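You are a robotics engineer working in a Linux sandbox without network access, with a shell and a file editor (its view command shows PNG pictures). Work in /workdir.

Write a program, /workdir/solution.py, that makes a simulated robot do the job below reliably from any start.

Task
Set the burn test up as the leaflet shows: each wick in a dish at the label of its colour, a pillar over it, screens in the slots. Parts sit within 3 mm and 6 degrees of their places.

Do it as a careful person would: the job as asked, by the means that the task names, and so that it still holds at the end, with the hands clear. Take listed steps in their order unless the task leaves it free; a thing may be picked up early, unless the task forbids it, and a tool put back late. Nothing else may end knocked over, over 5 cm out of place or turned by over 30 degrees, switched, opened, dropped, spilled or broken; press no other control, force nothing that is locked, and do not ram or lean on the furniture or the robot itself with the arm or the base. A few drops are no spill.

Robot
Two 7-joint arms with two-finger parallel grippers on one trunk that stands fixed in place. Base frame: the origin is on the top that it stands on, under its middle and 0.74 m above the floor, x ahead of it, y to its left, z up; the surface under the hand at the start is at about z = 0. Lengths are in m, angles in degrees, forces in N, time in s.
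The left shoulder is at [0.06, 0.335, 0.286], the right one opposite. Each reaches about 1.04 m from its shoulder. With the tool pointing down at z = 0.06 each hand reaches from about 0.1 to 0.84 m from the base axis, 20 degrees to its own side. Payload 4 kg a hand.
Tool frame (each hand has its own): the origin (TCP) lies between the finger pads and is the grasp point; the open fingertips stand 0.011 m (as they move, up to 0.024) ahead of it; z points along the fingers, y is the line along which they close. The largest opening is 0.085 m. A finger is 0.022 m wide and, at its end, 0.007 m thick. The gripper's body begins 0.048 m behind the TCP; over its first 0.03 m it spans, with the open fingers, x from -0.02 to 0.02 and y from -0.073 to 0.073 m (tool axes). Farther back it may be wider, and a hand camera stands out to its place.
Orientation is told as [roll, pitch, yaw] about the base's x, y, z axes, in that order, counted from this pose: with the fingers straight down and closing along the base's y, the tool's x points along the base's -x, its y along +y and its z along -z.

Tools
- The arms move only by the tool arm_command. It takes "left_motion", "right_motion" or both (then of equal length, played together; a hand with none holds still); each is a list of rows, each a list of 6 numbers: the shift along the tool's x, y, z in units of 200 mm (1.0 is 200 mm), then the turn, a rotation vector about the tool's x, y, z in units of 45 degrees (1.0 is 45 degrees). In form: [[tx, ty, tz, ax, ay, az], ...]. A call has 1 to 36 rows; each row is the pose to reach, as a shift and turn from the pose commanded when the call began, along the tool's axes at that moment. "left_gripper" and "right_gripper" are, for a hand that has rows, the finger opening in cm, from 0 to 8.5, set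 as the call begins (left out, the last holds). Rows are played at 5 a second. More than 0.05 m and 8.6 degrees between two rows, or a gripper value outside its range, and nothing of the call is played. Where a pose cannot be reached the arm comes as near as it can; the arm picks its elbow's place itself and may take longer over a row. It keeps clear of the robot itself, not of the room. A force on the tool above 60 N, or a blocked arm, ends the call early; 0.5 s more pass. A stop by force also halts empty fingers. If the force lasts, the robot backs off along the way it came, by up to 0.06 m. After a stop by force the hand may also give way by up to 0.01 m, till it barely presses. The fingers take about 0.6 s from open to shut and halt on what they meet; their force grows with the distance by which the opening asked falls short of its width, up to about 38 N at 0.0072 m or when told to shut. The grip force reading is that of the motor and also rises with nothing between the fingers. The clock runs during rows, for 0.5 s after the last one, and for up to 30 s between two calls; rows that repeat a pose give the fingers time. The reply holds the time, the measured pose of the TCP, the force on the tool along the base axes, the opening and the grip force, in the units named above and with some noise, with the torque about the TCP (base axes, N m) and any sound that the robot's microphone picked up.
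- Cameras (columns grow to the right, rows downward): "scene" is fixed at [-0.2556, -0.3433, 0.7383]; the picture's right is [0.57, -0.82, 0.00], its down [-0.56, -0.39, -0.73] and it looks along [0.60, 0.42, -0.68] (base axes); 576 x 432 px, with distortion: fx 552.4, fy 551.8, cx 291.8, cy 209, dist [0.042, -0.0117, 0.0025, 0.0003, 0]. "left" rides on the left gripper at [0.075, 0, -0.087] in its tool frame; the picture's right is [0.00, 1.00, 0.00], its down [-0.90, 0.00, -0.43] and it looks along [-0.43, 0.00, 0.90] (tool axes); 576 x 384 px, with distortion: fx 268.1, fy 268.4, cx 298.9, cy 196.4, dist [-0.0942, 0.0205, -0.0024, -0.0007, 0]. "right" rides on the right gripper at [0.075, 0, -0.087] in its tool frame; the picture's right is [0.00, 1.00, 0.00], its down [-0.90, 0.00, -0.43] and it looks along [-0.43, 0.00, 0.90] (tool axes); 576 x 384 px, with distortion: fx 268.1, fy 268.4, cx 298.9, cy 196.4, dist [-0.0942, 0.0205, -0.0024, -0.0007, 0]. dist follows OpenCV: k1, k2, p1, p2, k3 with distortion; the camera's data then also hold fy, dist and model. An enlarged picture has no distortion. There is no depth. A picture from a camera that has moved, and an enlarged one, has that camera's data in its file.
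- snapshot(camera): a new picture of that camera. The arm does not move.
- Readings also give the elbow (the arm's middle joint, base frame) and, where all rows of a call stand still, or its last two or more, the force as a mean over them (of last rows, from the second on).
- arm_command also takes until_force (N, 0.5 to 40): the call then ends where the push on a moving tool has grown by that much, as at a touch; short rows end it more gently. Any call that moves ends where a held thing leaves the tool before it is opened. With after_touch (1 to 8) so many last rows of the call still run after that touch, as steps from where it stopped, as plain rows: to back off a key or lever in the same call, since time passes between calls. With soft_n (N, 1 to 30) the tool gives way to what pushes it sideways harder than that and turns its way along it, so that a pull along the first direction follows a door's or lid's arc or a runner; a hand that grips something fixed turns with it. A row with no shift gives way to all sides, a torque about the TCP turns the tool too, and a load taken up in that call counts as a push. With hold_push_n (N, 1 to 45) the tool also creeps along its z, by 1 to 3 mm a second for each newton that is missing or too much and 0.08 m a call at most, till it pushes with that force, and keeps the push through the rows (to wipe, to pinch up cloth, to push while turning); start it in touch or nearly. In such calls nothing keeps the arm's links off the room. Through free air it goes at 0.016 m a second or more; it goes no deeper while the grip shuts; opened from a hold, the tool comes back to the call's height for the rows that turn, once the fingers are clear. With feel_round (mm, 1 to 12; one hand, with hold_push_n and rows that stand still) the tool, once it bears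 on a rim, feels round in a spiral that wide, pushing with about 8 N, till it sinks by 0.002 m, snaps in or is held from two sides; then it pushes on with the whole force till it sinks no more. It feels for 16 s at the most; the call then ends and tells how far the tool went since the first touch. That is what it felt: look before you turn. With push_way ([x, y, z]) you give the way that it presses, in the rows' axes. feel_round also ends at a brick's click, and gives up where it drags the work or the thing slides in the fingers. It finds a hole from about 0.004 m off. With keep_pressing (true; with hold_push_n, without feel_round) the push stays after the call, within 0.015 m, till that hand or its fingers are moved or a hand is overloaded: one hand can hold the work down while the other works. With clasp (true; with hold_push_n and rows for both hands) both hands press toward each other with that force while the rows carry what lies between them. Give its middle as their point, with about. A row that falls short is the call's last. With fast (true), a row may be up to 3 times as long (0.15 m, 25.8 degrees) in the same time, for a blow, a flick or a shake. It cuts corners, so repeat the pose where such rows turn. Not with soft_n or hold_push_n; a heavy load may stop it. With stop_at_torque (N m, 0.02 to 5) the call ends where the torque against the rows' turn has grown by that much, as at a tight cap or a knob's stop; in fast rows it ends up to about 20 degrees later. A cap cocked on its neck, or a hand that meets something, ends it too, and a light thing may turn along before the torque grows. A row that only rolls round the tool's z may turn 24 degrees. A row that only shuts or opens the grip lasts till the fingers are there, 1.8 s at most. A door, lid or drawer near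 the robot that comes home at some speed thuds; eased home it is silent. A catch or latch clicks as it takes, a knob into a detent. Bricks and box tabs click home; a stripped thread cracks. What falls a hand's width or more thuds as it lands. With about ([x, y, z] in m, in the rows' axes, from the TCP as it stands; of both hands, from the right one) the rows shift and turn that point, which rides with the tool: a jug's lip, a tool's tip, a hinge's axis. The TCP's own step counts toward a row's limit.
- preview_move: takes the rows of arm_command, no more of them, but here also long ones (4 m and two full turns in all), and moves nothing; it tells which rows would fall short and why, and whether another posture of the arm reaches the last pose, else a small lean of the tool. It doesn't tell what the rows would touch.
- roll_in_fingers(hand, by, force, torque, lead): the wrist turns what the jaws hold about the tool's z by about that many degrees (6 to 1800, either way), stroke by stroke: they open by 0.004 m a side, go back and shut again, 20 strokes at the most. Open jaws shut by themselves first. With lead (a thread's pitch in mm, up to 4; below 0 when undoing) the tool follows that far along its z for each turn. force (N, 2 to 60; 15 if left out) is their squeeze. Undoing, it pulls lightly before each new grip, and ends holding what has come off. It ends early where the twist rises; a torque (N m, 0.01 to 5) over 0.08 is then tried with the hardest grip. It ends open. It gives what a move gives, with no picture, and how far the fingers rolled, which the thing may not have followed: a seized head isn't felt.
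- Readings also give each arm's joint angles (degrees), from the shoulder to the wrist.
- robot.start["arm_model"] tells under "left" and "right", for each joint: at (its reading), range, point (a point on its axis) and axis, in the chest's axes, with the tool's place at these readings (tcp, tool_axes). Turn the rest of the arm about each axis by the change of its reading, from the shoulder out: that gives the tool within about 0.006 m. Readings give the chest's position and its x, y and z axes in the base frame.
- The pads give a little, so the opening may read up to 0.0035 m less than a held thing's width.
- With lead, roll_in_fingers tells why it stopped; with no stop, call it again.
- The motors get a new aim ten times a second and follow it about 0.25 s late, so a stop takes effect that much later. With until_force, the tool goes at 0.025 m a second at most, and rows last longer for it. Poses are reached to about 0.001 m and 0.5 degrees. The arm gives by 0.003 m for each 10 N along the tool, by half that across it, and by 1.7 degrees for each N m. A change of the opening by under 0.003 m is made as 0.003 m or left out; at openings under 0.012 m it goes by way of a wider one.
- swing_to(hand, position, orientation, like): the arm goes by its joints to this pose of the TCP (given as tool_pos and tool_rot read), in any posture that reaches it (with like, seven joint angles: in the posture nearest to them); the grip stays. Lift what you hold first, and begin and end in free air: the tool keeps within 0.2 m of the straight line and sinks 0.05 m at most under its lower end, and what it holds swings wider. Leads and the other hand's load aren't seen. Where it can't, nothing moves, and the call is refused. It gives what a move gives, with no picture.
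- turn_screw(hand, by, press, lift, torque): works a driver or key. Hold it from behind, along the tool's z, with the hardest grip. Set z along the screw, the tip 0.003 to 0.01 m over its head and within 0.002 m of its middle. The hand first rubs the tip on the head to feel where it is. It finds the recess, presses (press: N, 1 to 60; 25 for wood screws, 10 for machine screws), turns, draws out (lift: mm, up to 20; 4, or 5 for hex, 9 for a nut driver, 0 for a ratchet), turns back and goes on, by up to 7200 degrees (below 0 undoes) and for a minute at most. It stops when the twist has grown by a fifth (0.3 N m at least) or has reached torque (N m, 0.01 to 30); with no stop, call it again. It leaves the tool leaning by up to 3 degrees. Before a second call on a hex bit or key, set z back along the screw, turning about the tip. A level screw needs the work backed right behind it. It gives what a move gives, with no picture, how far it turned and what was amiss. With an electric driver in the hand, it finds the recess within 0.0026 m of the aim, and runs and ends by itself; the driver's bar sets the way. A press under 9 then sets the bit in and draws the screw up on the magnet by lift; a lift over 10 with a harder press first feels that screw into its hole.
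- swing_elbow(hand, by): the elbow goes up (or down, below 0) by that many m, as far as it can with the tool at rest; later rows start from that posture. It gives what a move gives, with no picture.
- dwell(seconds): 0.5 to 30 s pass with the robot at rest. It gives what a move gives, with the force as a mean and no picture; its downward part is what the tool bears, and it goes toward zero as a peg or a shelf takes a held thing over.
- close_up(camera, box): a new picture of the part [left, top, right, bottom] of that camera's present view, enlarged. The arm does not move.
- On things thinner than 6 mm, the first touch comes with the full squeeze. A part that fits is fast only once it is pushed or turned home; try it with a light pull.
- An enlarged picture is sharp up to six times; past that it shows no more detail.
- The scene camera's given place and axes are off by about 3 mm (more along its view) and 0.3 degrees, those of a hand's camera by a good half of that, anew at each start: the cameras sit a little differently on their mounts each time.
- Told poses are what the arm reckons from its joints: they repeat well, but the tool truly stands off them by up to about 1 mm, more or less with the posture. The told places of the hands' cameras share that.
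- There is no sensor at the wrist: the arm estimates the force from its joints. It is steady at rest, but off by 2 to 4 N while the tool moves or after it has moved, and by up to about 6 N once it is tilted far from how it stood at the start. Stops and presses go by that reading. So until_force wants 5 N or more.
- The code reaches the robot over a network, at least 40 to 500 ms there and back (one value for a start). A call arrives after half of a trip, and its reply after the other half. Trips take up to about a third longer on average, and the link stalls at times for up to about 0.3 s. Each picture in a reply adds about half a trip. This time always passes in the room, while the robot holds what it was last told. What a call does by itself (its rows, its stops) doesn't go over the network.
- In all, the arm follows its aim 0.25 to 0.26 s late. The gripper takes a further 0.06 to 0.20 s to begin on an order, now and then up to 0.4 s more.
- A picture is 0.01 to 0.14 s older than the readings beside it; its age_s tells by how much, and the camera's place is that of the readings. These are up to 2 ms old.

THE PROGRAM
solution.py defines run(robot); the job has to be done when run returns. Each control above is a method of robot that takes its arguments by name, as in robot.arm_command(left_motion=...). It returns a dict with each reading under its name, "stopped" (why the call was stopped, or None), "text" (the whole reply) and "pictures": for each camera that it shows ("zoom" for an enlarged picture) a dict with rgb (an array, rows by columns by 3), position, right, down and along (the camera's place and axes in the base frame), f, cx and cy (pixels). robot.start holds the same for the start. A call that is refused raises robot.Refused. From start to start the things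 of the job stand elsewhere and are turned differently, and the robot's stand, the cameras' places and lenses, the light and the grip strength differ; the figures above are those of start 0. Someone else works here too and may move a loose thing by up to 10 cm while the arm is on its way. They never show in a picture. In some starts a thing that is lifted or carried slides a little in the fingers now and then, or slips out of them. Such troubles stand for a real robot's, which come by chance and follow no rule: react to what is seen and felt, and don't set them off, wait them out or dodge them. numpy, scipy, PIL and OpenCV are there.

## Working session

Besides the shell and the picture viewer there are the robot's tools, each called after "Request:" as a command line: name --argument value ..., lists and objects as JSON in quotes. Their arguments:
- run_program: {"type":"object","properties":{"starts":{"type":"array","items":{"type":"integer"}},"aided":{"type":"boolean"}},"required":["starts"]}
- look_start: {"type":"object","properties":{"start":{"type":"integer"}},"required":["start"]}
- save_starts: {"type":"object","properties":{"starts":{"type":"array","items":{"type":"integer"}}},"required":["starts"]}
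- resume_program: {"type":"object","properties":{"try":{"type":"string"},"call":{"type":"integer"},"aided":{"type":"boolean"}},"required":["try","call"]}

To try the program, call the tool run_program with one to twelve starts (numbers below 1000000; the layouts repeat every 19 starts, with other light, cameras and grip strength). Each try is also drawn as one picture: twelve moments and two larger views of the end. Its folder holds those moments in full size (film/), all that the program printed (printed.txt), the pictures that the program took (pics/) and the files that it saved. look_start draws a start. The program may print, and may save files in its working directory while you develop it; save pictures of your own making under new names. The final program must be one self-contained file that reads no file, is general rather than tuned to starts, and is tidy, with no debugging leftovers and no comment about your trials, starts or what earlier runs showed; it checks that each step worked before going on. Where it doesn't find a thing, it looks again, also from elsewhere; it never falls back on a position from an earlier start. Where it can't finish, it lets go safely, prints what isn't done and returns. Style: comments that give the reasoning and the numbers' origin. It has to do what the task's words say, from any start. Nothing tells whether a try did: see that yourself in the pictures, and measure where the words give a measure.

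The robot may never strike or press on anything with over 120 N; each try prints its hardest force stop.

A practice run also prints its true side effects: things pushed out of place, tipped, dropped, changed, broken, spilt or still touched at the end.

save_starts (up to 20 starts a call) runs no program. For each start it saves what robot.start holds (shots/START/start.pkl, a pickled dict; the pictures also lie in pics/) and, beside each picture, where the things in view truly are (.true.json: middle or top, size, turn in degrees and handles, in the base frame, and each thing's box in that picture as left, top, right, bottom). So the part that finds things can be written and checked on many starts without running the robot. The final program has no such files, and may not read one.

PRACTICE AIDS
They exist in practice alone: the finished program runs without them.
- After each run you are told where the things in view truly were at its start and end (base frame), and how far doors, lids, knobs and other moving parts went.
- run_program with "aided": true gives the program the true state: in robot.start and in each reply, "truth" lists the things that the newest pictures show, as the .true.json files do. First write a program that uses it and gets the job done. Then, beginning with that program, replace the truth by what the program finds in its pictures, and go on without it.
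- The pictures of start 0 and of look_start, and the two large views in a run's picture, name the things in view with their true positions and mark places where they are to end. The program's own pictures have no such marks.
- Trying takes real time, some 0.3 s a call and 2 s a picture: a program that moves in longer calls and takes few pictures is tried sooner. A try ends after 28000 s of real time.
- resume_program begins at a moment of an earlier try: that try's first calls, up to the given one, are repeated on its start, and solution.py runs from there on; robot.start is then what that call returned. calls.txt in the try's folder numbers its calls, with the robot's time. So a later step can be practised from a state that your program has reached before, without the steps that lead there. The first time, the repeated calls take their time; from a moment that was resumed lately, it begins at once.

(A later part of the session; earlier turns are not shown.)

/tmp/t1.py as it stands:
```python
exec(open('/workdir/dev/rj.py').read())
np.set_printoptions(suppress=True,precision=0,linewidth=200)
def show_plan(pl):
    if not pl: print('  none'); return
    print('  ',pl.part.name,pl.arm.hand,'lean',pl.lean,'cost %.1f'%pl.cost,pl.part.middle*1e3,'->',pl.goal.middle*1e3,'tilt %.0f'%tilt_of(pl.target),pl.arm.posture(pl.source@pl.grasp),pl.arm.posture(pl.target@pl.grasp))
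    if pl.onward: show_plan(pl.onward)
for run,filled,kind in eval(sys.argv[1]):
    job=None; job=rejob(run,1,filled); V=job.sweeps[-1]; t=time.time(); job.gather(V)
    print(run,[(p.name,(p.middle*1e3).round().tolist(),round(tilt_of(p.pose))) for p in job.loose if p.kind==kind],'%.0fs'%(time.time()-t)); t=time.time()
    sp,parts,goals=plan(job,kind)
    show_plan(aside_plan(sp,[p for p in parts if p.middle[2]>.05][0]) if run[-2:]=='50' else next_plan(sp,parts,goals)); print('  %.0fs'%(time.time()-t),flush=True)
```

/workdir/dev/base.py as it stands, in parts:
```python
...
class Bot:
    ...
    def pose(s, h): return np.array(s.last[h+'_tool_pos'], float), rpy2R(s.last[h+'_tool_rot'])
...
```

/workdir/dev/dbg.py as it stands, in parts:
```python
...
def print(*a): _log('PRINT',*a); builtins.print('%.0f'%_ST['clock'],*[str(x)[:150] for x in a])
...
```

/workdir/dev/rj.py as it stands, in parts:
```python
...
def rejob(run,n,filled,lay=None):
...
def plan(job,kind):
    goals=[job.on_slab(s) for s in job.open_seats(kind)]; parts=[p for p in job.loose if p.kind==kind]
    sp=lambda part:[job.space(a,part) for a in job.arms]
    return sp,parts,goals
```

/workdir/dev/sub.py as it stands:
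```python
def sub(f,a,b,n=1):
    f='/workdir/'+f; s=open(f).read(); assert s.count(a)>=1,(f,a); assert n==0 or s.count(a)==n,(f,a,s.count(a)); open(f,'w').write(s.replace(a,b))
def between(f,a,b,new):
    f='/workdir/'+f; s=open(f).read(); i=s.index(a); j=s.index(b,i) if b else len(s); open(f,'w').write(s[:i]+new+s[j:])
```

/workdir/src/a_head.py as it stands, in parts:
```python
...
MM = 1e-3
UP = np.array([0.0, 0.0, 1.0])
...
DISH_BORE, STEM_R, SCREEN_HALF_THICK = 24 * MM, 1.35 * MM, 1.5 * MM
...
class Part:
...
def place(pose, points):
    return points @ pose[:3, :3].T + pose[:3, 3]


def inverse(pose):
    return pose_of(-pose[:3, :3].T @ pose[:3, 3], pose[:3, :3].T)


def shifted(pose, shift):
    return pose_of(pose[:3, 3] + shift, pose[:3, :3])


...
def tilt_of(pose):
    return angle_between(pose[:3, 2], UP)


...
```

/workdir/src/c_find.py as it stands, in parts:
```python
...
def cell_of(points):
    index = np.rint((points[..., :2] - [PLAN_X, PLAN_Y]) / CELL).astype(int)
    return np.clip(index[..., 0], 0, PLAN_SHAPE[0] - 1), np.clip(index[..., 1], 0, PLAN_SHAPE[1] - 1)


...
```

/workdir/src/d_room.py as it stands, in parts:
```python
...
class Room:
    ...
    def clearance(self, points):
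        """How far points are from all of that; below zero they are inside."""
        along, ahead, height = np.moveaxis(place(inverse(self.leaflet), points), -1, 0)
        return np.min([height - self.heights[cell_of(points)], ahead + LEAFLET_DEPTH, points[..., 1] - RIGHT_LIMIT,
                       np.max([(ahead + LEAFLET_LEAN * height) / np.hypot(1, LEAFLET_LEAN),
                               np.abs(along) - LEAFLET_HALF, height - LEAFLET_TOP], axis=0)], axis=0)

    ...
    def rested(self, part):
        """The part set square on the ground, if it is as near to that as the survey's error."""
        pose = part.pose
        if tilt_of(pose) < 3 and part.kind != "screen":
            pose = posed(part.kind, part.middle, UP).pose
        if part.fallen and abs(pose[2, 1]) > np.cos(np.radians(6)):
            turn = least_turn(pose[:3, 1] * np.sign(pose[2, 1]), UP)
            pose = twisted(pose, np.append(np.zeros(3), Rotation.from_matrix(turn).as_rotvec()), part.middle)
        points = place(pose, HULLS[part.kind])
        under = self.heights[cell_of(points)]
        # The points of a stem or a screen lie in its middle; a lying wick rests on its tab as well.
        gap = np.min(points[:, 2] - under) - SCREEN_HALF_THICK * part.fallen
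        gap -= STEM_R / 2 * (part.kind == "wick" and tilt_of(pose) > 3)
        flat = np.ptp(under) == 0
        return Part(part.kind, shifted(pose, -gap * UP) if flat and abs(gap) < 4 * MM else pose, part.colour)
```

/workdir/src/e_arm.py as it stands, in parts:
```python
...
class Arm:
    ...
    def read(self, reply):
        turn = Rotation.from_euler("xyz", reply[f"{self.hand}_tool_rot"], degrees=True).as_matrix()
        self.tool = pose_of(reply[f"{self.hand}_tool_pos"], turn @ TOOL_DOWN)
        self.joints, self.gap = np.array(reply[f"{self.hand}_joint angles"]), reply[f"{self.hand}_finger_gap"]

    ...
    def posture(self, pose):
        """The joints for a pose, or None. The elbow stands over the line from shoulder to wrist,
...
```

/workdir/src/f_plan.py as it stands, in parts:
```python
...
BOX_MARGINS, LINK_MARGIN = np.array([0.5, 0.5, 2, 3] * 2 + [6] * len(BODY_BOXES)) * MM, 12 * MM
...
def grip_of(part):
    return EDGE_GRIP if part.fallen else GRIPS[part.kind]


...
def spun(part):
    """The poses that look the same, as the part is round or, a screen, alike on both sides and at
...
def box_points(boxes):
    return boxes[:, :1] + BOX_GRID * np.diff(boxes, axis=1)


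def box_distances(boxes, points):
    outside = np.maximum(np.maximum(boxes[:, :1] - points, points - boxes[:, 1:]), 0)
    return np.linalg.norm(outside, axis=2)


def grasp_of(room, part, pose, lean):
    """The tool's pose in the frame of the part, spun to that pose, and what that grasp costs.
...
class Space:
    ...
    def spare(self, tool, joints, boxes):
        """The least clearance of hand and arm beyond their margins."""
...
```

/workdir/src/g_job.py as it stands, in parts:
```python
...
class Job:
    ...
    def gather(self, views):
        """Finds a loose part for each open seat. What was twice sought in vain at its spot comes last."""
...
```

```bash
cd /workdir; cat src/e_arm.py; cat src/c_find.py
```

```text
# ---------------------------------------------------------------------------------------------
# An arm: a model of its joints, and the calls that move it
# ---------------------------------------------------------------------------------------------
# Joint angles within which rows are followed without the elbow swinging out: well inside the
# stated ranges, and 12 degrees or more from the straight wrist.
JOINT_LOW, JOINT_HIGH = np.array([-165, -115, -120, 22, -140, 10, -142]), np.array([165, 115, 120, 143, 140, 110, 142])
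SWIVELS = (0, 15, -15, 30, -30, 45, -45, 60, -60)
PARKS = {"left": (0.33, 0.52, 0.36), "right": (0.36, -0.30, 0.36)}  # where one hand waits while the other works
OPEN = 85 * MM
WIDE_BOX = [110, 0, 488, 252]  # all of a hand camera's view that lies ahead of the fingers


class Trouble(Exception):
    """A step did not work. The job looks at the table again and goes on from what it finds."""


def split(start, goals, step, turn):
    """Poses from start through the goals, at most that step and turn apart."""
    poses = []
    for a, b in itertools.pairwise([start, *goals]):
        twist = np.append(b[:3, 3] - a[:3, 3], Rotation.from_matrix(b[:3, :3] @ a[:3, :3].T).as_rotvec())
        count = int(max(np.linalg.norm(twist[:3]) / step, turn_between(a, b) / turn)) + 1
        poses += [twisted(a, twist * (i + 1) / count, a[:3, 3]) for i in range(count)]
    return poses


def upright_tool(position, heading=0):
    """The fingers straight down, and the camera on the side of that heading."""
    return pose_of(position, about("z", heading + 180) @ TOOL_DOWN)


class Arm:
    def __init__(self, robot, hand):
        self.robot, self.hand = robot, hand
        start, model = robot.start, robot.start["arm_model"][hand]
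        chest = pose_of(start["chest position"], np.transpose(start["chest axes"]))
        self.model_at, self.model_points = np.array(model["at"]), place(chest, np.array(model["point"]))
        self.model_axes = unit(np.array(model["axis"]) @ chest[:3, :3].T)
        self.model_tool = chest @ pose_of(model["tcp"], Rotation.from_matrix(np.transpose(model["tool_axes"])).as_matrix())
        self.read(start)
        self.aim, self.park = self.tool, upright_tool(PARKS[hand])
        self.lens = start["pictures"][hand]
        self.eye, self.mount = inverse(self.tool) @ camera_of(self.lens), np.eye(4)

    def read(self, reply):
        turn = Rotation.from_euler("xyz", reply[f"{self.hand}_tool_rot"], degrees=True).as_matrix()
        self.tool = pose_of(reply[f"{self.hand}_tool_pos"], turn @ TOOL_DOWN)
        self.joints, self.gap = np.array(reply[f"{self.hand}_joint angles"]), reply[f"{self.hand}_finger_gap"]

    # The model
    def forward(self, joints):
        """The tool's pose, and a point and the direction of each joint's axis."""
        moved, points, axes = np.eye(4), [], []
        for point, axis, angle in zip(self.model_points, self.model_axes, np.radians(joints - self.model_at)):
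            points.append(place(moved, point))
            axes.append(moved[:3, :3] @ axis)
            turn = cv2.Rodrigues(axis * angle)[0]
            moved = moved @ pose_of(point - turn @ point, turn)
        return moved @ self.model_tool, np.array(points), np.array(axes)

    def toward(self, joints, pose):
        """The joints after a short way to a pose. Like the robot, it moves them least."""
        for _ in range(2):
            tool, points, axes = self.forward(joints)
            slopes = np.hstack([np.cross(axes, tool[:3, 3] - points), axes])
            miss = np.append(pose[:3, 3] - tool[:3, 3], cv2.Rodrigues(pose[:3, :3] @ tool[:3, :3].T)[0])
            joints = joints + np.degrees(slopes @ np.linalg.solve(slopes.T @ slopes + 1e-6 * np.eye(6), miss))
        return joints

    def posture(self, pose):
        """The joints for a pose, or None. The elbow stands over the line from shoulder to wrist,
        or is swung about it by as little as brings all joints into their ranges."""
        shoulder, elbow, wrist = self.model_points[[1, 3, 5]]
        upper, fore = gap_between(shoulder, elbow), gap_between(elbow, wrist)
        reach = pose[:3, 3] - gap_between(wrist, self.model_tool[:3, 3]) * pose[:3, 2] - shoulder
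        bend = np.arccos(np.clip((reach @ reach - upper ** 2 - fore ** 2) / (2 * upper * fore), -1, 1))
        pitch = np.arctan2(np.hypot(*reach[:2]), reach[2]) - np.arctan2(fore * np.sin(bend), upper + fore * np.cos(bend))
        swung = Rotation.from_rotvec(np.outer(SWIVELS, unit(reach)), degrees=True)
        upper_arm = swung * Rotation.from_euler("ZY", [np.arctan2(reach[1], reach[0]), pitch])
        hand = (upper_arm * Rotation.from_euler("y", bend)).inv() * Rotation.from_matrix(pose[:3, :3] * [-1, -1, 1])
        # Of the two ways to turn the shoulder, take the one with the upper arm less rolled.
        first = upper_arm.as_euler("ZYZ", degrees=True)
        first = np.where(np.abs(first[:, 2:]) > 90, first * [1, -1, 1] + [180, 0, 180], first)
        angles = np.column_stack([first, np.full(len(first), np.degrees(bend)), hand.as_euler("ZYZ", degrees=True)])
        # The two arms are mirror images, so their rolling joints count opposite ways.
        side = -self.model_axes[0, 2]
        for joints in (angles * [-side, 1, side, 1, side, 1, side] + 180) % 360 - 180:
            if self.allows(joints, 5):
                return self.toward(joints, pose)
        return None

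    @staticmethod
    def allows(joints, margin=0):
        return np.all((joints > JOINT_LOW + margin) & (joints < JOINT_HIGH - margin))

    def links(self, joints):
        """Spheres over the upper arm, the forearm and the wrist."""
        return chain(self.forward(joints)[1][[1, 3, 5, 6]], LINK_R, 0.04)

    def column(self):
        return chain([self.model_points[0] * [1, 1, 0], self.model_points[1]], LINK_R + 5 * MM, 0.03)

    def spheres(self, tool):
        """What the other arm has to keep off while this one's tool is at that pose."""
        joints = self.joints if tool is self.tool else self.posture(tool)
        hand = np.pad(place(tool, box_points(hand_boxes(OPEN, OPEN))).reshape(-1, 3), ((0, 0), (0, 1)), constant_values=10 * MM)
        return np.vstack([self.column(), self.links(joints), hand])

    @property
    def parked(self):
        return gap_between(self.tool[:3, 3], self.park[:3, 3]) < 0.01

    # The robot
    def follow(self, goals, step=0.035, turn=7.0, **options):
        """Moves the tool through poses in straight lines. Returns why it was stopped, or None."""
        poses, stopped = split(self.aim, goals, step, turn), None
        while poses and not stopped:
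            batch, poses = poses[:36], poses[36:]
            rows = [np.append(way[:3, 3] / 0.2, Rotation.from_matrix(way[:3, :3]).as_rotvec(degrees=True) / 45).tolist()
                    for way in inverse(self.aim) @ batch]
            reply = self.robot.arm_command(**{f"{self.hand}_motion": rows}, **options)
            self.read(reply)
            # Rows count from the pose last commanded, unless the arm did not get there.
            stopped, self.aim = reply["stopped"], batch[-1]
            if not stopped and (gap_between(self.tool[:3, 3], self.aim[:3, 3]) > 8 * MM or turn_between(self.tool, self.aim) > 4):
                stopped = "it fell short"
            if stopped:
                self.aim = self.tool
        return stopped

    def move(self, goals, **options):
        stopped = self.follow(goals, **options)
        if stopped:
            raise Trouble(f"the {self.hand} arm was stopped: {stopped}")

    def grip(self, opening):
        """Sets the fingers. They need up to 0.4 s to begin and 0.6 s to move; rows last 0.2 s."""
        self.follow([self.aim] * 4, **{f"{self.hand}_gripper": 100 * opening})

    def swing(self, pose, like):
        turn = Rotation.from_matrix(pose[:3, :3] @ TOOL_DOWN).as_euler("xyz", degrees=True)
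        reply = self.robot.swing_to(hand=self.hand, position=pose[:3, 3].tolist(), orientation=turn.tolist(), like=like.tolist())
        self.read(reply)
        self.aim = self.tool if reply["stopped"] else pose
        if reply["stopped"]:
            raise Trouble(f"the {self.hand} arm was stopped: {reply['stopped']}")

    def look(self, points=None):
        """An enlarged picture that holds these points, or the wide one."""
        box = WIDE_BOX
        if points is not None:
            local = place(inverse(self.tool @ self.eye), points)
            pixels = self.lens["f"] * local[:, :2] / np.maximum(local[:, 2:], 0.02) + [self.lens["cx"], self.lens["cy"]]
            size = np.array(self.lens["rgb"].shape[1::-1])
            # Enlarging by over six adds nothing.
            half = size / 2 * np.clip(np.max((np.ptp(pixels, axis=0) + 16) / size), 1 / 6, 0.8)
            middle = np.clip((pixels.min(axis=0) + pixels.max(axis=0)) / 2, half, size - half)
            box = np.rint([*(middle - half), *(middle + half)]).astype(int).tolist()
        picture = self.robot.close_up(camera=self.hand, box=box)["pictures"]["zoom"]
        return View(picture, self.hand, camera_of(picture) @ inverse(self.eye), self.gap, self.mount)


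# ---------------------------------------------------------------------------------------------
# Finding the things in the survey pictures
# ---------------------------------------------------------------------------------------------
# Plans of the table: cell [row, column] lies at x = PLAN_X + row * CELL, y = PLAN_Y + column * CELL.
CELL, PLAN_X, PLAN_Y, PLAN_SHAPE = 2 * MM, -0.02, -0.46, (350, 640)
# The evidence from which a part counts as seen: between what real parts get and what cloth, wood
# grain or print get. A close picture of a free part shows more; fingers or its seat hide some of it.
SEEN, SEEN_FREE, SEEN_PARTLY = {"dish": 0.41, "wick": 0.45, "pillar": 0.57, "screen": 0.48}, 0.48, 0.4


def cell_point(row, column, z):
    return np.stack(np.broadcast_arrays(PLAN_X + row * CELL, PLAN_Y + column * CELL, z), -1)


def cell_of(points):
    index = np.rint((points[..., :2] - [PLAN_X, PLAN_Y]) / CELL).astype(int)
    return np.clip(index[..., 0], 0, PLAN_SHAPE[0] - 1), np.clip(index[..., 1], 0, PLAN_SHAPE[1] - 1)


def balanced(view):
    """Log colours with the table at zero: it is grey and fills most of a survey picture."""
    greyish = np.abs(view.log - view.log.mean(axis=2, keepdims=True)).max(axis=2) < 0.22
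    return view.log - np.median(view.log[greyish & (view.clear > 0)], axis=0)


def plan_of(views, cues, z):
    """The mean of one cue picture per view on the plane at height z. What really lies at that
    height falls on the same cells from all views; the rest is smeared out."""
    total, count = 0, 0
    for view, cue in zip(views, cues):
        lens = np.array([[view.f, 0, view.centre[0]], [0, view.f, view.centre[1]], [0, 0, 1]])
        cells = np.array([[0, CELL, PLAN_X], [CELL, 0, PLAN_Y], [0, 0, z], [0, 0, 1]])
        seen = view.clear.astype(np.float32)[..., None]
        both = cv2.warpPerspective(np.dstack([cue, np.ones_like(seen)]).astype(np.float32) * seen,
                                   lens @ inverse(view.camera)[:3] @ cells, PLAN_SHAPE[::-1],
                                   flags=cv2.INTER_LINEAR | cv2.WARP_INVERSE_MAP)
        total, count = total + both[..., :-1], count + both[..., -1:]
    return np.squeeze(total / np.maximum(count, 2))


def blobs(plan, z, radius, most):
    """The middles of the most marked patches of about that radius in a plan."""
    size = radius / CELL
    marked = cv2.GaussianBlur(plan, (0, 0), 0.5 * size) - cv2.GaussianBlur(plan, (0, 0), 1.2 * size)
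    rows, columns = np.nonzero((marked == ndimage.maximum_filter(marked, int(1.5 * size))) & (marked > 0.05))
    best = np.argsort(-marked[rows, columns])[:most]
    return cell_point(rows[best], columns[best], z)


def bars(plan, z, half, most, headings, apart=0.03, frame=0):
    """The poses (x along the bar) at which a rectangle covers the most marked cells of a plan.
    With a frame's width, only the frame is to be marked, and what lies in it blank."""
    reach = int(np.hypot(*half) / CELL) + 1
    offsets = np.stack(np.mgrid[-reach:reach + 1, -reach:reach + 1], -1) * CELL
    cover = []
    for heading in headings:
        depth = half - np.abs(offsets @ about("z", heading)[:2, :2])
        outer, inner = (np.clip((depth - inset) / CELL + 0.5, 0, 1).prod(axis=2) for inset in (0, frame))
        kernel = (outer - inner) / (outer - inner).sum() - inner / inner.sum() if frame else outer / outer.sum()
        cover.append(cv2.filter2D(plan.astype(np.float32), -1, kernel, borderType=cv2.BORDER_CONSTANT))
    best, heading = np.max(cover, axis=0), np.take(headings, np.argmax(cover, axis=0))
    rows, columns = np.nonzero((best == ndimage.maximum_filter(best, int(2 * apart / CELL))) & (best > (0.1 if frame else 0.4)))
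    order = np.argsort(-best[rows, columns])[:most]
    return [pose_of(cell_point(row, column, z), about("z", heading[row, column]))
            for row, column in zip(rows[order], columns[order])]


def thin(cue, level):
    """0 to 1 where a cue stands out by level in a line of under 11 pixels."""
    ridge = cv2.morphologyEx(cue.astype(np.float32), cv2.MORPH_TOPHAT, np.ones((11, 11), np.uint8))
    return cv2.dilate(np.clip(ridge / level - 0.4, 0, 1), np.ones((3, 3), np.uint8))


def streaks(volume, heights, axes, length, most):
    """Middle and direction of the best marked straight runs of that length in a stack of plans."""
    seeds = np.argwhere(volume > 0.5)
    seeds = seeds[::len(seeds) // 5000 + 1]
    runs = np.linspace(-0.5, 0.5, 13)[:, None, None] * length * axes[:, [2, 0, 1]] / [heights[1] - heights[0], CELL, CELL]
    reach = int(np.abs(runs).max()) + 2
    padded = np.pad(volume, reach)
    strides = np.array(padded.strides) // padded.itemsize
    marks = sum(padded.ravel()[((seeds + reach) @ strides)[:, None] + steps] for steps in np.rint(runs).astype(int) @ strides)
    middles, best = cell_point(seeds[:, 1], seeds[:, 2], heights[seeds[:, 0]]), marks.max(axis=1) / len(runs)
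    for _ in range(most):
        if best.max(initial=0) > 0.4:
            seed = np.argmax(best)
            best[gap_between(middles, middles[seed]) < 15 * MM] = 0
            yield middles[seed], axes[np.argmax(marks[seed])]


def views_of(points, views):
    """The views that show these points; those of one hand if it has three, as the arms differ by 1 mm."""
    showing = [view for view in views if view.shows(view.project(points)[0]).all()]
    own = max(([view for view in showing if view.hand == hand] for hand in HANDS), key=len)
    return own if len(own) >= 3 else showing


def find_slab(views):
    """The slab's pose and the colours of its labels from -x to +x, or None."""
    colours = [balanced(view) for view in views]
    plans = plan_of(views, [np.clip(c @ np.array(list(HUES.values())).T - 0.3, 0, 0.4) / 0.4 for c in colours], SLAB_TOP)
    spots = {colour: blobs(plans[..., i].copy(), SLAB_TOP, 15 * MM, 8) for i, colour in enumerate(HUES)}
    best, best_score = None, 0.45
    for labels in itertools.permutations(HUES):
        for first, middle, last in itertools.product(*(spots[colour] for colour in labels)):
            # A blob may lie anywhere along its 60 mm label.
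            if abs(gap_between(first, last) - 0.2) > 0.05 or gap_between((first + last) / 2, middle) > 0.04:
                continue
            along = unit(last - first)
            turn = np.column_stack([along, np.cross(UP, along), UP])
            pose = pose_of((first + middle + last) / 3 - turn @ [0, LABEL_Y, SLAB_TOP], turn)
            pose, edges = fit(slab_outline(labels), pose, views_of(middle, views), (12, 4, 0, 0, 0, 2), pose[:3, 3], turn)
            if score_of(edges) > best_score:
                best, best_score = (pose, labels), score_of(edges)
    return best


def posed(kind, middle, axis, colour=""):
    return Part(kind, pose_of(middle - axis * HEIGHT[kind] / 2, least_turn(UP, axis)), colour)


def whiteness(colours):
    return np.clip(colours.min(axis=2) / 0.5, 0, 1)


def yellowness(colours):
    return np.clip((colours @ YELLOW - 0.25) / 0.35, 0, 1)


def directions(count):
    """Directions that the golden angle spreads evenly over the upper half sphere; 600 lie 6 degrees apart."""
    rise, turn = (np.arange(count) + 0.5) / count, np.arange(count) * 2.39996
    return np.column_stack([np.sqrt(1 - rise ** 2) * np.cos(turn), np.sqrt(1 - rise ** 2) * np.sin(turn), rise])


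def guesses(kind, views, room):
    """Rough poses in which parts of a kind may lie, each with the spread of its error."""
    colours = [balanced(view) for view in views]
    whites = [whiteness(c) for c in colours]
    headings = about("z", np.arange(0, 360, 30))[:, :, 0]
    if kind == "dish":
        for spot in blobs(plan_of(views, whites, 24 * MM), 18 * MM, HALF[kind], 10):
            for axis in (UP, *unit(UP + 0.3 * headings[::2])):
                yield posed(kind, spot, axis), (4, 4, 4, 7, 7, 0)
    elif kind == "pillar":
        yellows = [yellowness(c) for c in colours]
        # The top of a standing pillar may be burnt out to white.
        tops = plan_of(views, [np.maximum(y, np.clip(c[..., 1] / 0.5 - 0.5, 0, 1)) for y, c in zip(yellows, colours)], 57 * MM)
        for spot in blobs(tops, 31 * MM, HALF[kind], 24):
            yield posed(kind, spot, UP), (5, 5, 5, 2, 2, 0)
        for spot in blobs(plan_of(views, yellows, 26 * MM), 22 * MM, HALF[kind], 24):
            for axis in headings[:6]:
                yield posed(kind, spot, axis), (6, 6, 4, 3, 3, 10)
    elif kind == "wick":
        heights = np.arange(2, 92, 4) * MM
        cues = [np.dstack([thin(c @ hue, 0.2) for hue in STEM_HUES.values()]) for c in colours]
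        volume = np.stack([plan_of(views, cues, z) for z in heights]) * room.bare()[..., None]
        tabs = blobs(plan_of(views, whites, 7 * MM), 40 * MM, HALF[kind], 30)
        for i, colour in enumerate(HUES):
            for middle, axis in streaks(volume[..., i], heights, directions(600), 54 * MM, 16):
                for sign in (1, -1):
                    yield posed(kind, middle - sign * axis * 3 * MM, sign * axis, colour), (5, 5, 5, 6, 6, 6)
            for spot in tabs:
                yield posed(kind, spot, UP, colour), (3, 3, 4, 1, 1, 0)
            # A wick that lies on its tab's rim and its tip has its middle 6 mm over the ground.
            for level in np.searchsorted(heights, 5 * MM + np.array([0, BOARD_TOP, SLAB_TOP])):
                for bar in bars(volume[level, ..., i], heights[level], np.array([28, 1]) * MM, 6, range(0, 180, 6)):
                    for sign in (1, -1):
                        axis = unit(sign * bar[:3, 0] - LYING_WICK_SLOPE * UP)
                        yield posed(kind, bar[:3, 3] - 3 * MM * axis, axis, colour), (6, 6, 2, 2, 2, 3)
    else:
        top = BOARD_TOP + HEIGHT[kind]
        plan = plan_of(views, [thin(c.min(axis=2), 0.25) for c in colours], top)
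        for bar in bars(plan, top, np.array([HALF[kind], MM]), 8, range(0, 180, 3), 20 * MM):
            yield Part(kind, shifted(bar, -UP * HEIGHT[kind])), (4, 4, 2, 2, 2, 2)


def surface_cue(kind, view):
    """0 to 1 where a picture shows what such a part's surface may be: white, yellow or just plain."""
    if kind != "screen":
        return (whiteness if kind == "dish" else yellowness)(balanced(view))
    slope = np.linalg.norm(np.gradient(view.log, axis=(0, 1)), axis=0).max(axis=2)
    return cv2.erode(FAINT_EDGE ** 2 / (slope ** 2 + FAINT_EDGE ** 2), np.ones((3, 3), np.uint8))


def stray_guesses(kind, views, room):
    """Further guesses, for a part that has fallen: at any slant, and on top of other things."""
    cues, bare = [surface_cue(kind, view) for view in views], room.bare()
    for z in np.array([3, 15, 30, 50, 80] if kind == "screen" else [25, 45, 65]) * MM:
        plan = plan_of(views, cues, z)
        if kind == "screen":
            half = np.array([HALF[kind], HEIGHT[kind] / 2]) + 3 * MM
            edges = plan_of(views, [1 - cue for cue in cues], z) * bare
            for bar in bars(edges, z, half, 6, range(0, 180, 4), frame=7 * MM):
                for roll, pitch in ((0, 0), (20, 0), (-20, 0), (0, 20), (0, -20)):
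                    pose = bar @ pose_of(turn=about("y", pitch) @ about("x", 90 + roll))
                    yield Part(kind, pose @ pose_of(-UP * HEIGHT[kind] / 2)), (4, 4, 6, 8, 8, 3)
        else:
            for spot in blobs(plan * bare, z, HALF["pillar"], 8):
                for axis in directions(30):
                    yield posed(kind, spot, axis), (5, 5, 7, 10, 10, 10)


def evidence(part, edges):
    """The share of a part's outline that the pictures back; of a wick, stem and tab each."""
    if part.kind != "wick":
        return score_of(edges)
    support = edges.support()
    return np.sqrt(np.prod([support[chosen].sum() / max(chosen.sum(), 8) for chosen in (edges.tinted, ~edges.tinted)]))


def stem_contrast(part, views):
    """By how much each hue stands out along a wick's stem, against the ground 4 mm to either side."""
    stem, contrasts = place(part.pose, np.linspace(12, 64, 20)[:, None] * MM * UP), [np.zeros(3)]
    for view in views:
        side = unit(np.cross(stem - view.camera[:3, 3], part.pose[:3, 2]))
        pixels = view.project(stem + np.array([-4, 0, 4])[:, None, None] * MM * side)[0]
        left, middle, right = view.read(view.log, pixels) @ np.array(list(HUES.values())).T
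        contrasts.append((middle - np.maximum(left, right))[view.shows(pixels).all(axis=0)])
    return dict(zip(HUES, np.median(np.vstack(contrasts), axis=0)))


def right_way_round(part, view):
    """A pillar or a lying dish, turned end for end if the end that faces the camera calls for that.
    Both have one plain end, on which the brightness runs on evenly. On the other it jumps by a
    tenth or more: across the rim of the pillar's funnel, or from the dish's floor to its wall."""
    eye, top = place(inverse(part.pose), view.camera[:3, 3]), HEIGHT[part.kind]
    on_top = eye[2] > top / 2
    radii = np.array([6.5, 9.5, 12.5] if part.kind == "pillar" else [4, 13, 22]) * MM
    pixels = view.project(place(part.pose, np.stack([ring(radius, top * on_top, 24)[:, :3] for radius in radii])))[0]
    if abs(unit(eye - top * on_top * UP)[2]) < 0.4 or not view.shows(pixels).all():
        return part
    hollow = np.median(np.abs(np.diff(view.read(view.log, pixels).mean(axis=2), 2, axis=0))) > 0.055
    wrong = hollow == (on_top if part.kind == "pillar" else not on_top)
    return posed(part.kind, part.middle, -part.pose[:3, 2]) if wrong else part


def may_be_reversed(part):
    return part.kind == "pillar" or part.kind == "dish" and lies(part.pose)


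def refit(part, views, spread, axes=np.eye(3), pivot=None):
    """The part as these views show it, and the evidence for it."""
    pose, edges = fit(outline_of(part), part.pose, views, spread, part.middle if pivot is None else pivot, axes)
    return Part(part.kind, pose, part.colour), evidence(part, edges)


def ends_of(part):
    return place(part.pose, np.outer([0, HEIGHT[part.kind]], UP))


def fit_guesses(guessed, views, room):
    """The parts that two or more views bear out, the surest first, several to a spot."""
    found = []
    for guess, spread in guessed:
        showing, kind = views_of(ends_of(guess), views), guess.kind
        if len(showing) < 2 or not room.vacant(guess.middle):
            continue
        part, score = refit(guess, showing, spread)
        if score > 0.55 * SEEN[kind]:
            # A second search from there gets out of near misses, and tries the part end for end.
            again = [part]
            if may_be_reversed(part):
                again.append(posed(kind, part.middle, -part.pose[:3, 2]))
            found += [(part, score)] + [refit(other, showing, spread) for other in again]
    return [part for part, score in sorted(found, key=lambda entry: -entry[1])
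            if score > SEEN[part.kind] and room.vacant(ends_of(part)).all()]


def distinct(parts, apart):
    kept = []
    for part in parts:
        if all(gap_between(part.middle, other.middle) > apart for other in kept):
            kept.append(part)
    return kept


def find_parts(kind, views, room):
    found = fit_guesses(guesses(kind, views, room), views, room)
    return distinct((part for part in found if kind != "wick" or stem_contrast(part, views)[part.colour] > 0.05), 20 * MM)


def find_strays(kind, views, room):
    """Fallen parts. From the side their outlines are plain rectangles, which many things have,
    so the surface within has to look right too."""
    def surface(part):
        inner = 0.3 * part.middle + 0.7 * place(part.pose, HULLS[kind])
        pixels = [view.project(inner)[0] for view in views]
        return np.concatenate([view.read(cue, at[None])[0][view.shows(at)] for view, cue, at in zip(views, cues, pixels)]).mean()

    if kind == "wick":
        return []  # find_parts tries all of its slants
    cues = [surface_cue(kind, view) for view in views]
    found = fit_guesses(stray_guesses(kind, views, room), views, room)
    # The round ones are half in shade.
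    return distinct((part for part in found if surface(part) > (0.7 if kind == "screen" else 0.4)), 35 * MM)


def in_fingers(part, view):
    """A held part as the view shows it, and the evidence. It can only have slid or turned in the
    plane of the pads. A slide goes downward; it is rare, so it has to fit clearly better."""
    axes, pads = view.tool[:3, :3], place(view.tool, PAD_HALF * UP)
    down = unit(axes[:, 1] * axes[2, 1] - UP)
    stayed, *slid = [refit(Part(part.kind, shifted(part.pose, slide * down), part.colour), [view],
                           (2, 0.4, 1.5, 0.5, 4, 0.5), axes, pads) for slide in np.arange(0, 20, 2.5) * MM]
    best = max(slid, key=lambda entry: entry[1])
    return best if best[1] > stayed[1] + 0.04 else stayed
```

```bash
cd /workdir; cat > /tmp/t2.py <<'EOF'
exec(open('/workdir/dev/rj.py').read())
np.set_printoptions(suppress=True,precision=1,linewidth=200)
import pickle,os
for run,filled,kind in [('018_start45',range(10),'screen'),('018_start47',[*range(9),10],'screen'),('018_start49',[1,2],'dish')]:
    job=None; job=rejob(run,1,filled); V=job.sweeps[-1]; job.gather(V)
    pickle.dump([(p.kind,p.pose,p.colour) for p in job.loose],open(f'/tmp/loose_{run}.pkl','wb'))
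    sp,parts,goals=plan(job,kind)
    print(run,'slab',job.slabs['left'][:3,3]*1e3,np.degrees(np.arctan2(job.slabs['left'][1,0],job.slabs['left'][0,0])))
    for part in parts:
        print(part.name,part.middle*1e3,part.pose[:3,:3].round(2).tolist(),part.fallen)
        for space in sp(part):
            for lean in range(-170,181,10):
                for i,source in enumerate(spun(part)):
                    g,c=grasp_of(job.room,part,source,lean)
                    if g is None: continue
                    tool=source@g; j=space.arm.posture(tool); boxes=grip_of(part).boxes
                    if j is None: continue
                    to_room = job.room.clearance(place(tool, box_points(boxes))).min(axis=1) - BOX_MARGINS
                    local = place(inverse(tool), space.near_hand[:, :3])
                    tt=(box_distances(boxes, local) - space.near_hand[:, 3]).min(axis=1) - BOX_MARGINS
                    if space.spare(tool,j,boxes)>-0.01: print(' ',space.arm.hand,lean,i,'tcp',tool[:3,3]*1e3,'spare %.1f'%(space.spare(tool,j,boxes)*1e3),'room',to_room.argmin(),'%.1f'%(to_room.min()*1e3),'things',tt.argmin(),'%.1f'%(tt.min()*1e3))
EOF
python3 /tmp/t2.py 2>&1 | head -150
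```

```text
018_start45 slab [346.7 212.2   0. ] 17.946192706849285
screen [421.  121.2  -0.9] [[1.0, -0.0, 0.07], [0.07, 0.0, -1.0], [0.0, 1.0, -0.0]] True
018_start47 slab [246.9 187.7   0. ] -178.77045215557882
screen [421.7 149.4  12. ] [[-0.92, 0.34, 0.2], [0.19, -0.05, 0.98], [0.34, 0.94, -0.02]] True
018_start49 slab [346.1 233.3   0. ] -6.991323600627995
dish [507.2 291.4  27.1] [[0.7, -0.52, 0.49], [-0.39, 0.31, 0.87], [-0.6, -0.8, 0.02]] False
  left -100 23 tcp [508.6 303.9  45.7] spare -2.6 room 0 -2.6 things 7 52.7
  left -90 23 tcp [508.5 303.8  46. ] spare -2.6 room 0 -2.6 things 4 56.3
  left 90 11 tcp [508.5 303.8  46. ] spare -2.6 room 4 -2.6 things 0 56.3
  left 100 11 tcp [508.6 303.9  45.7] spare -2.6 room 4 -2.6 things 3 52.7
```

```bash
cd /workdir; cat > /tmp/e.py <<'EOF'
exec(open('/workdir/dev/sub.py').read())
sub('src/d_room.py','''        under = self.heights[cell_of(points)]
        # The points of a stem or a screen lie in its middle; a lying wick rests on its tab as well.
        gap = np.min(points[:, 2] - under) - SCREEN_HALF_THICK * part.fallen
        gap -= STEM_R / 2 * (part.kind == "wick" and tilt_of(pose) > 3)
        flat = np.ptp(under) == 0
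        return Part(part.kind, shifted(pose, -gap * UP) if flat and abs(gap) < 4 * MM else pose, part.colour)''',
'''        under = self.heights[cell_of(points)]
        # The points of a stem or a screen lie in its middle; a lying wick rests on its tab as well.
        gap = points[:, 2].min() - under.min() - SCREEN_HALF_THICK * part.fallen
        gap -= STEM_R / 2 * (part.kind == "wick" and tilt_of(pose) > 3)
        # Over uneven ground it may be propped up, but it can't be under the lowest of it.
        near = -4 * MM < gap < (4 * MM if np.ptp(under) == 0 else 0)
        return Part(part.kind, shifted(pose, -gap * UP) if near else pose, part.colour)''')
EOF
python3 /tmp/e.py; python3 /tmp/t2.py 2>&1 | head -150
```

```text
018_start45 slab [346.7 212.2   0. ] 17.946192706849285
screen [421.  121.2   1.5] [[1.0, -0.0, 0.07], [0.07, 0.0, -1.0], [0.0, 1.0, -0.0]] True
  left -110 0 tcp [420.4 130.3  16.9] spare 13.2 room 0 0.5 things 10 13.2
  left -110 3 tcp [421.6 112.2  16.9] spare 37.4 room 0 0.5 things 6 63.0
  left -100 0 tcp [420.4 131.3  15.7] spare 26.5 room 0 0.5 things 10 26.5
  left -100 3 tcp [421.7 111.1  15.7] spare 39.8 room 0 0.5 things 11 46.4
  left -90 0 tcp [420.3 132.7  13.9] spare 39.2 room 0 0.5 things 2 39.2
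  left -90 3 tcp [421.8 109.7  13.9] spare 24.0 room 0 0.5 things 11 24.0
  left -80 0 tcp [420.4 130.6  15.7] spare 39.8 room 0 0.5 things 2 44.0
  left -80 3 tcp [421.7 111.8  15.7] spare 2.5 room 0 0.5 things 11 2.5
  left -70 0 tcp [420.5 128.9  16.9] spare 37.4 room 0 0.5 things 2 49.2
  left -70 3 tcp [421.6 113.5  16.9] spare -7.4 room 0 0.5 things 11 -7.4
  left 70 1 tcp [420.5 128.9  16.9] spare 37.4 room 0 0.5 things 6 49.2
  left 70 2 tcp [421.6 113.5  16.9] spare 28.4 room 0 0.5 things 10 28.4
  left 80 1 tcp [420.4 130.6  15.7] spare 36.1 room 0 0.5 things 11 36.1
  left 80 2 tcp [421.7 111.8  15.7] spare 39.8 room 0 0.5 things 10 44.4
  left 90 1 tcp [420.3 132.7  13.9] spare 14.7 room 0 0.5 things 11 14.7
  left 90 2 tcp [421.8 109.7  13.9] spare 41.0 room 0 0.5 things 3 55.1
  left 100 1 tcp [420.4 131.3  15.7] spare -2.0 room 0 0.5 things 11 -2.0
  left 100 2 tcp [421.7 111.1  15.7] spare 39.8 room 0 0.5 things 2 59.2
  left 110 1 tcp [420.4 130.3  16.9] spare -7.4 room 0 0.5 things 11 -7.4
  left 110 2 tcp [421.6 112.2  16.9] spare 26.8 room 0 0.5 things 2 63.0
  right -110 0 tcp [420.4 130.3  16.9] spare 13.2 room 0 0.5 things 10 13.2
  right -110 3 tcp [421.6 112.2  16.9] spare 34.0 room 0 0.5 things 6 63.0
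  right -100 0 tcp [420.4 131.3  15.7] spare 26.5 room 0 0.5 things 10 26.5
  right -100 3 tcp [421.7 111.1  15.7] spare 34.3 room 0 0.5 things 11 46.4
  right -90 0 tcp [420.3 132.7  13.9] spare 35.4 room 0 0.5 things 2 39.2
  right -90 3 tcp [421.8 109.7  13.9] spare 24.0 room 0 0.5 things 11 24.0
  right -80 0 tcp [420.4 130.6  15.7] spare 34.4 room 0 0.5 things 2 44.0
  right -80 3 tcp [421.7 111.8  15.7] spare 2.5 room 0 0.5 things 11 2.5
  right -70 0 tcp [420.5 128.9  16.9] spare 34.1 room 0 0.5 things 2 49.2
  right -70 3 tcp [421.6 113.5  16.9] spare -7.4 room 0 0.5 things 11 -7.4
  right 70 1 tcp [420.5 128.9  16.9] spare 34.1 room 0 0.5 things 6 49.2
  right 70 2 tcp [421.6 113.5  16.9] spare 28.4 room 0 0.5 things 10 28.4
  right 80 1 tcp [420.4 130.6  15.7] spare 34.4 room 0 0.5 things 11 36.1
  right 80 2 tcp [421.7 111.8  15.7] spare 35.5 room 0 0.5 things 10 44.4
  right 90 1 tcp [420.3 132.7  13.9] spare 14.7 room 0 0.5 things 11 14.7
  right 90 2 tcp [421.8 109.7  13.9] spare 35.3 room 0 0.5 things 3 55.1
  right 100 1 tcp [420.4 131.3  15.7] spare -2.0 room 0 0.5 things 11 -2.0
  right 100 2 tcp [421.7 111.1  15.7] spare 34.3 room 0 0.5 things 2 59.2
  right 110 1 tcp [420.4 130.3  16.9] spare -7.4 room 0 0.5 things 11 -7.4
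  right 110 2 tcp [421.6 112.2  16.9] spare 26.8 room 0 0.5 things 2 63.0
018_start47 slab [246.9 187.7   0. ] -178.77045215557882
screen [421.7 149.4  15. ] [[-0.92, 0.34, 0.2], [0.19, -0.05, 0.98], [0.34, 0.94, -0.02]] True
018_start49 slab [346.1 233.3   0. ] -6.991323600627995
dish [507.2 291.4  27.1] [[0.7, -0.52, 0.49], [-0.39, 0.31, 0.87], [-0.6, -0.8, 0.02]] False
  left -100 23 tcp [508.6 303.9  45.7] spare -2.6 room 0 -2.6 things 7 52.7
  left -90 23 tcp [508.5 303.8  46. ] spare -2.6 room 0 -2.6 things 4 56.3
  left 90 11 tcp [508.5 303.8  46. ] spare -2.6 room 4 -2.6 things 0 56.3
  left 100 11 tcp [508.6 303.9  45.7] spare -2.6 room 4 -2.6 things 3 52.7
```

```bash
cd /workdir; python3 /tmp/t1.py "[('018_start45',range(10),'screen')]"; cat dev/tplan.py; cat dev/drop.py; cat dev/dbg.py
```

```text
018_start45 [('screen', [421.0, 121.0, 2.0], 90)] 7s
   screen left lean 80 cost 3.1 [421. 121.   2.] -> [ 150. -202.  178.] tilt 0 [ 25.  40.   0. 117. -27.  21.  86.] [ 45.  60.   0.  90. -72.  89. -29.]
   screen right lean 30 cost 1.5 [ 150. -202.  178.] -> [393. 231.  56.] tilt 0 [ 88.   5.   0. 128.  16.  73.  24.] [ 47.  48.  -0.  80. -40.  43. -91.]
  14s
exec(open('dev/tv.py').read())
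class FR: pass
def setup(s):
    r=FR(); r.start=pickle.load(open(f'shots/{s}/start.pkl','rb')); A={h:Arm(r,h) for h in HANDS}
    for h,p in (('left',(0.33,0.52,0.36)),('right',(0.36,-0.30,0.36))):
        a=A[h]; a.tool=pose_of(p,about('z',180)@TOOL_DOWN); a.joints=a.posture(a.tool); a.aim=a.tool
    d=survey(s); V,M=mkviews(d); st=pickle.load(open(f'/tmp/state{s}.pkl','rb')); S=st['slab']; parts=[Part(*p) for p in st['parts']]
    R=Room([v for v in V if v.tag=='wide'],S,[a.column() for a in A.values()]); R.furnish(S,parts); parts=[R.rested(p) for p in parts]
    return A,R,S,parts
def seats(S,kind):
    if kind=='screen': return [Part(kind,S@pose_of((x,SLOT_Y,SEATED[kind]),about('z',90))) for x in SLOT_X]
    return [Part(kind,S@pose_of((x,RECESS_Y,SEATED[kind])),c if kind=='wick' else '') for x,c in zip(RECESS_X,LAB)]
if __name__=='__main__':
  for s in eval(sys.argv[1]):
    A,R,S,parts=setup(s); placed=[]; o=[]; t=time.time()
    def spaces(part): return [Space(R,A[h],A[g].spheres(A[g].park),[p for p in parts+placed if p is not part]) for h,g in (HANDS,HANDS[::-1])]
    for kind in HALF:
        free=seats(S,kind)
        while free:
            mine=[p for p in parts if p.kind==kind]
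            pl=next_plan(spaces,mine,free)
            if pl and pl.goal not in free: parts.remove(pl.part); parts.append(pl.goal); o.append('STAGE %s %d c%.1f %s'%(pl.arm.hand,pl.lean,pl.cost,np.r_[pl.goal.middle,pl.goal.pose[:3,2]].round(2))); continue
            if pl is None: o.append('NONE %s %s'%(kind,[(p.middle.round(2).tolist(),round(tilt_of(p.pose))) for p in parts if p.kind==kind])); placed+=free; parts[:]=[p for p in parts if p.kind!=kind]; break
            parts.remove(pl.part); free.remove(pl.goal); placed.append(pl.goal)
            h=place(pl.carry[0]@inverse(pl.grasp),HULLS[kind])[:,2].min()
            if lies(pl.source): o.append(str(pl.arm.posture(pl.source@pl.grasp).round())+str(pl.arm.posture(pl.target@pl.grasp).round()))
            if lies(pl.source) or pl.cost>2: o.append('%s%s%s %d c%.1f h%d'%(kind[0],'L' if lies(pl.source) else '',pl.arm.hand[0].upper().replace('L','<').replace('R','>'),pl.lean,pl.cost,round(h*1000)))
    print(s,' | '.join(o),'%.0fs'%(time.time()-t),flush=True)

# ---- dev: drop things on purpose
import random
_DROP=dict(dish=0.4,wick=0.4,pillar=0.4,screen=0.6); _DONE={}
_move=Arm.move
def _dropping(arm,goals,**k):
    kind=_ST['tag'].split()[-1] if _ST['tag'] else ''
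    if k.get('step')==0.025:
        rnd=random.Random(int(abs(arm.tool[0,3])*1e6))
        if _DONE.get(kind,0)<2 and rnd.random()<_DROP[kind]:
            _DONE[kind]=_DONE.get(kind,0)+1
            poses=split(arm.aim,goals,0.025,6); n=rnd.randrange(2,len(poses))
            arm.follow(poses[:n],**k); _log('DROP',kind,n,len(poses),_mm(arm.tool[:3,3]))
            arm.follow([arm.aim]*3,**{arm.hand+'_gripper':100*GRIPS[kind].wide})
            arm.grip(GRIPS[kind].shut)
            raise Trouble('dropped a %s'%kind)
    return _move(arm,goals,**k)
Arm.move=_dropping
MOST_TROUBLES=12
_pr=print
def print(*a):
    if 'Trouble' in a[0]: _log('PRINT',*a)
    else: _pr(*a)


# ======================= development logging (not part of the solution) =======================
import pickle, time, traceback, builtins
np.set_printoptions(suppress=True, linewidth=200, precision=1)
_LOG=[]; _SHOTS=[]; _ST={'clock':0,'truth':None,'job':None,'tag':''}
def _log(*a): _LOG.append('%6.1f '%_ST['clock']+' '.join(str(x) for x in a))
def _flush():
    open('log.txt','w').write('\n'.join(_LOG)+'\n'); pickle.dump(_SHOTS,open('looks.pkl','wb'))
def _mm(v): return (np.asarray(v)*1000).round(1)
class _Robot:
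    def __init__(s,r): s.r=r; s.start=r.start; s.Refused=r.Refused; s.n=0
    def __getattr__(s,k):
        f=getattr(s.r,k)
        def g(**kw):
            s.n+=1
            try: rep=f(**kw)
            except s.r.Refused as e: _log('REFUSED',k,e); raise
            _ST['clock']=rep.get('clock',_ST['clock']); _ST['rep']=rep
            if 'truth' in rep and rep.get('pictures'): _ST['truth']=rep['truth']
            if k=='close_up': _ST['pic']=rep['pictures']['zoom']
            if rep.get('stopped') and 'as much as was asked' not in rep['stopped']: _log('  STOPPED',rep['stopped'][:200])
            t=rep.get('text','')
            for w in ('thud','sound','click','crack'):
                if w in t and k!='close_up': i=t.index(w); _log('  TEXT',t[max(0,i-60):i+80].replace('\n',' ')); break
            return rep
        return g
def _true(part):
    key={'dish':'drip dish','wick':part.colour+' test wick','pillar':'pillar','screen':'draught'}[part.kind]
    c=[t for t in _ST['truth'] or [] if key in t['name']]
    if not c: return ''
    t=min(c,key=lambda t:gap_between(np.array(t['centre']),part.middle))
    return 'err %s tilt %.1f/%s'%(_mm(part.middle-t['centre']),tilt_of(part.pose),t['tilt'])+(' yaw %.1f/%s'%(np.degrees(np.arctan2(part.pose[1,0],part.pose[0,0])),t['yaw']) if part.kind=='screen' else '')
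def _wrap(cls,name,after=None,before=None):
    f=getattr(cls,name)
    def g(self,*a,**k):
        if before: before(self,*a,**k)
        r=f(self,*a,**k)
        if after: after(r,self,*a,**k)
        return r
    setattr(cls,name,g)
def _fol(r,arm,goals,**k):
    goals=list(goals)
    rep=_ST['rep']; e=_mm(arm.tool[:3,3]-goals[-1][:3,3])
    if _ST['tag']!='sweep': _log('   mv#%d'%arm.robot.n,arm.hand[0],_mm(arm.tool[:3,3]),'e',e,'%.1fdeg'%turn_between(arm.tool,goals[-1]),'F',np.array(rep[arm.hand+'_contact_force']),'gap %.1f'%(arm.gap*1000),'q',arm.joints.round().astype(int),'TOUCH' if r and 'asked' in r else r or '')
_wrap(Arm,'follow',_fol)
_wrap(Arm,'swing',lambda r,arm,pose,like:_log('   swing#%d'%arm.robot.n,arm.hand[0],_mm(pose[:3,3]),'dq %.0f'%np.abs(arm.joints-like).max()))
def _look(v,arm,*a):
    p=dict(_ST['pic']); p['png']=cv2.imencode('.jpg',p.pop('rgb'),[cv2.IMWRITE_JPEG_QUALITY,96])[1]; v.id=len(_SHOTS)
    _SHOTS.append(dict(pic=p,hand=arm.hand,tool=v.tool,gap=arm.gap,mount=arm.mount.copy(),truth=_ST['truth'],tag=_ST['tag'],fits=[]))
_wrap(Arm,'look',_look)
_refit=refit
def refit(part,views,spread,*a,**k):
    r=_refit(part,views,spread,*a,**k)
    if _ST['tag'] not in('sweep','find') and not _ST.get('quiet'):
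        _log('  fit v%d'%views[0].id,part.name,'%.2f'%r[1],'moved',_mm(r[0].middle-part.middle),'%.1fdeg'%turn_between(r[0].pose,part.pose),_true(r[0]))
        for v in views: _SHOTS[v.id]['fits'].append((part.kind,part.colour,part.pose.copy(),r[0].pose.copy(),spread,a))
    return r
_in_fingers=in_fingers
def in_fingers(part,view):
    _ST['quiet']=1; r=_in_fingers(part,view); _ST['quiet']=0
    _log('  fit v%d'%view.id,part.name,'%.2f'%r[1],'moved',_mm(r[0].middle-part.middle),'%.1fdeg'%turn_between(r[0].pose,part.pose),_true(r[0]),'HELD')
    _SHOTS[view.id]['fits'].append((part.kind,part.colour,part.pose.copy(),r[0].pose.copy(),None,None)); return r
_find_parts=find_parts
def find_parts(*a):
    _ST['tag']='find'; r=_find_parts(*a); _ST['tag']=''; return r
_find_strays=find_strays
def find_strays(*a):
    _ST['tag']='find'; r=_find_strays(*a); _ST['tag']=''; _log('  strays',a[0],[(_mm(p.middle).round().tolist(),round(tilt_of(p.pose))) for p in r]); return r
_fit=fit
def fit(outline,pose,views,*a,**k):
    r=_fit(outline,pose,views,*a,**k)
    if _ST['job'] and outline is _ST['job'].outline:
        _log('  slab v%d %.2f n%d'%(views[0].id,score_of(r[1]),len(r[1].points)),_mm(r[0][:3,3]-pose[:3,3]),'%.2fdeg'%turn_between(r[0],pose))
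        for v in views: _SHOTS[v.id]['slab']=r[0]
    elif _ST['tag']=='check':
        g=_ST['seats'].pop(0); p=Part(g.kind,r[0],g.colour); q=Part(g.kind,pose,g.colour)
        _log('  fit v%d'%views[0].id,p.name,'%.2f'%score_of(r[1]),'moved',_mm(p.middle-q.middle),'%.1fdeg'%turn_between(p.pose,pose),_true(p),'CHECK n%d'%len(views))
        for v in views: _SHOTS[v.id]['fits'].append((p.kind,p.colour,pose.copy(),r[0].copy(),a[0],a[1:]))
    return r
def _tag(t): return lambda *a,**k:_ST.update(tag=t)
_wrap(Job,'sweep',_tag(''),_tag('sweep'))
def _surv(r,job):
    _ST['job']=job; _log('SURVEY',[(p.name,_mm(p.middle).round().tolist(),round(tilt_of(p.pose))) for p in job.loose]); _flush()
    pickle.dump(dict(slabs=job.slabs,mounts={a.hand:a.mount for a in job.arms},loose=[(p.kind,p.pose,p.colour) for p in job.loose]),open('state%d.pkl'%job.surveys,'wb'))
_wrap(Job,'survey',_surv)
def _tr(job,plan,seats,*a): seat=seats.get(plan.goal); _ST['tag']=plan.part.name; _log('PLAN',plan.part.name,plan.arm.hand,'lean',plan.lean,'tilt %.0f cost %.1f'%(tilt_of(plan.source),plan.cost),_mm(plan.part.middle),'->',_mm(plan.goal.middle),'' if seat else 'STATION'); _flush()
_wrap(Job,'transfer',None,_tr)
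_wrap(Job,'lower',lambda r,*a,**k:_log('  lower -> %.1f'%(r*1000)))
_wrap(Job,'inspect',lambda *a:_ST.update(tag=''),lambda job,seats,*a:(_log('INSPECT',[s.name for s in seats]),_ST.update(tag='check',seats=[job.on_slab(s) for s in seats])))
def print(*a): _log('PRINT',*a); builtins.print('%.0f'%_ST['clock'],*[str(x)[:150] for x in a])
_run=run
def run(robot):
    try: _run(_Robot(robot))
    except BaseException: _log(traceback.format_exc()); raise
    finally: _flush()
```

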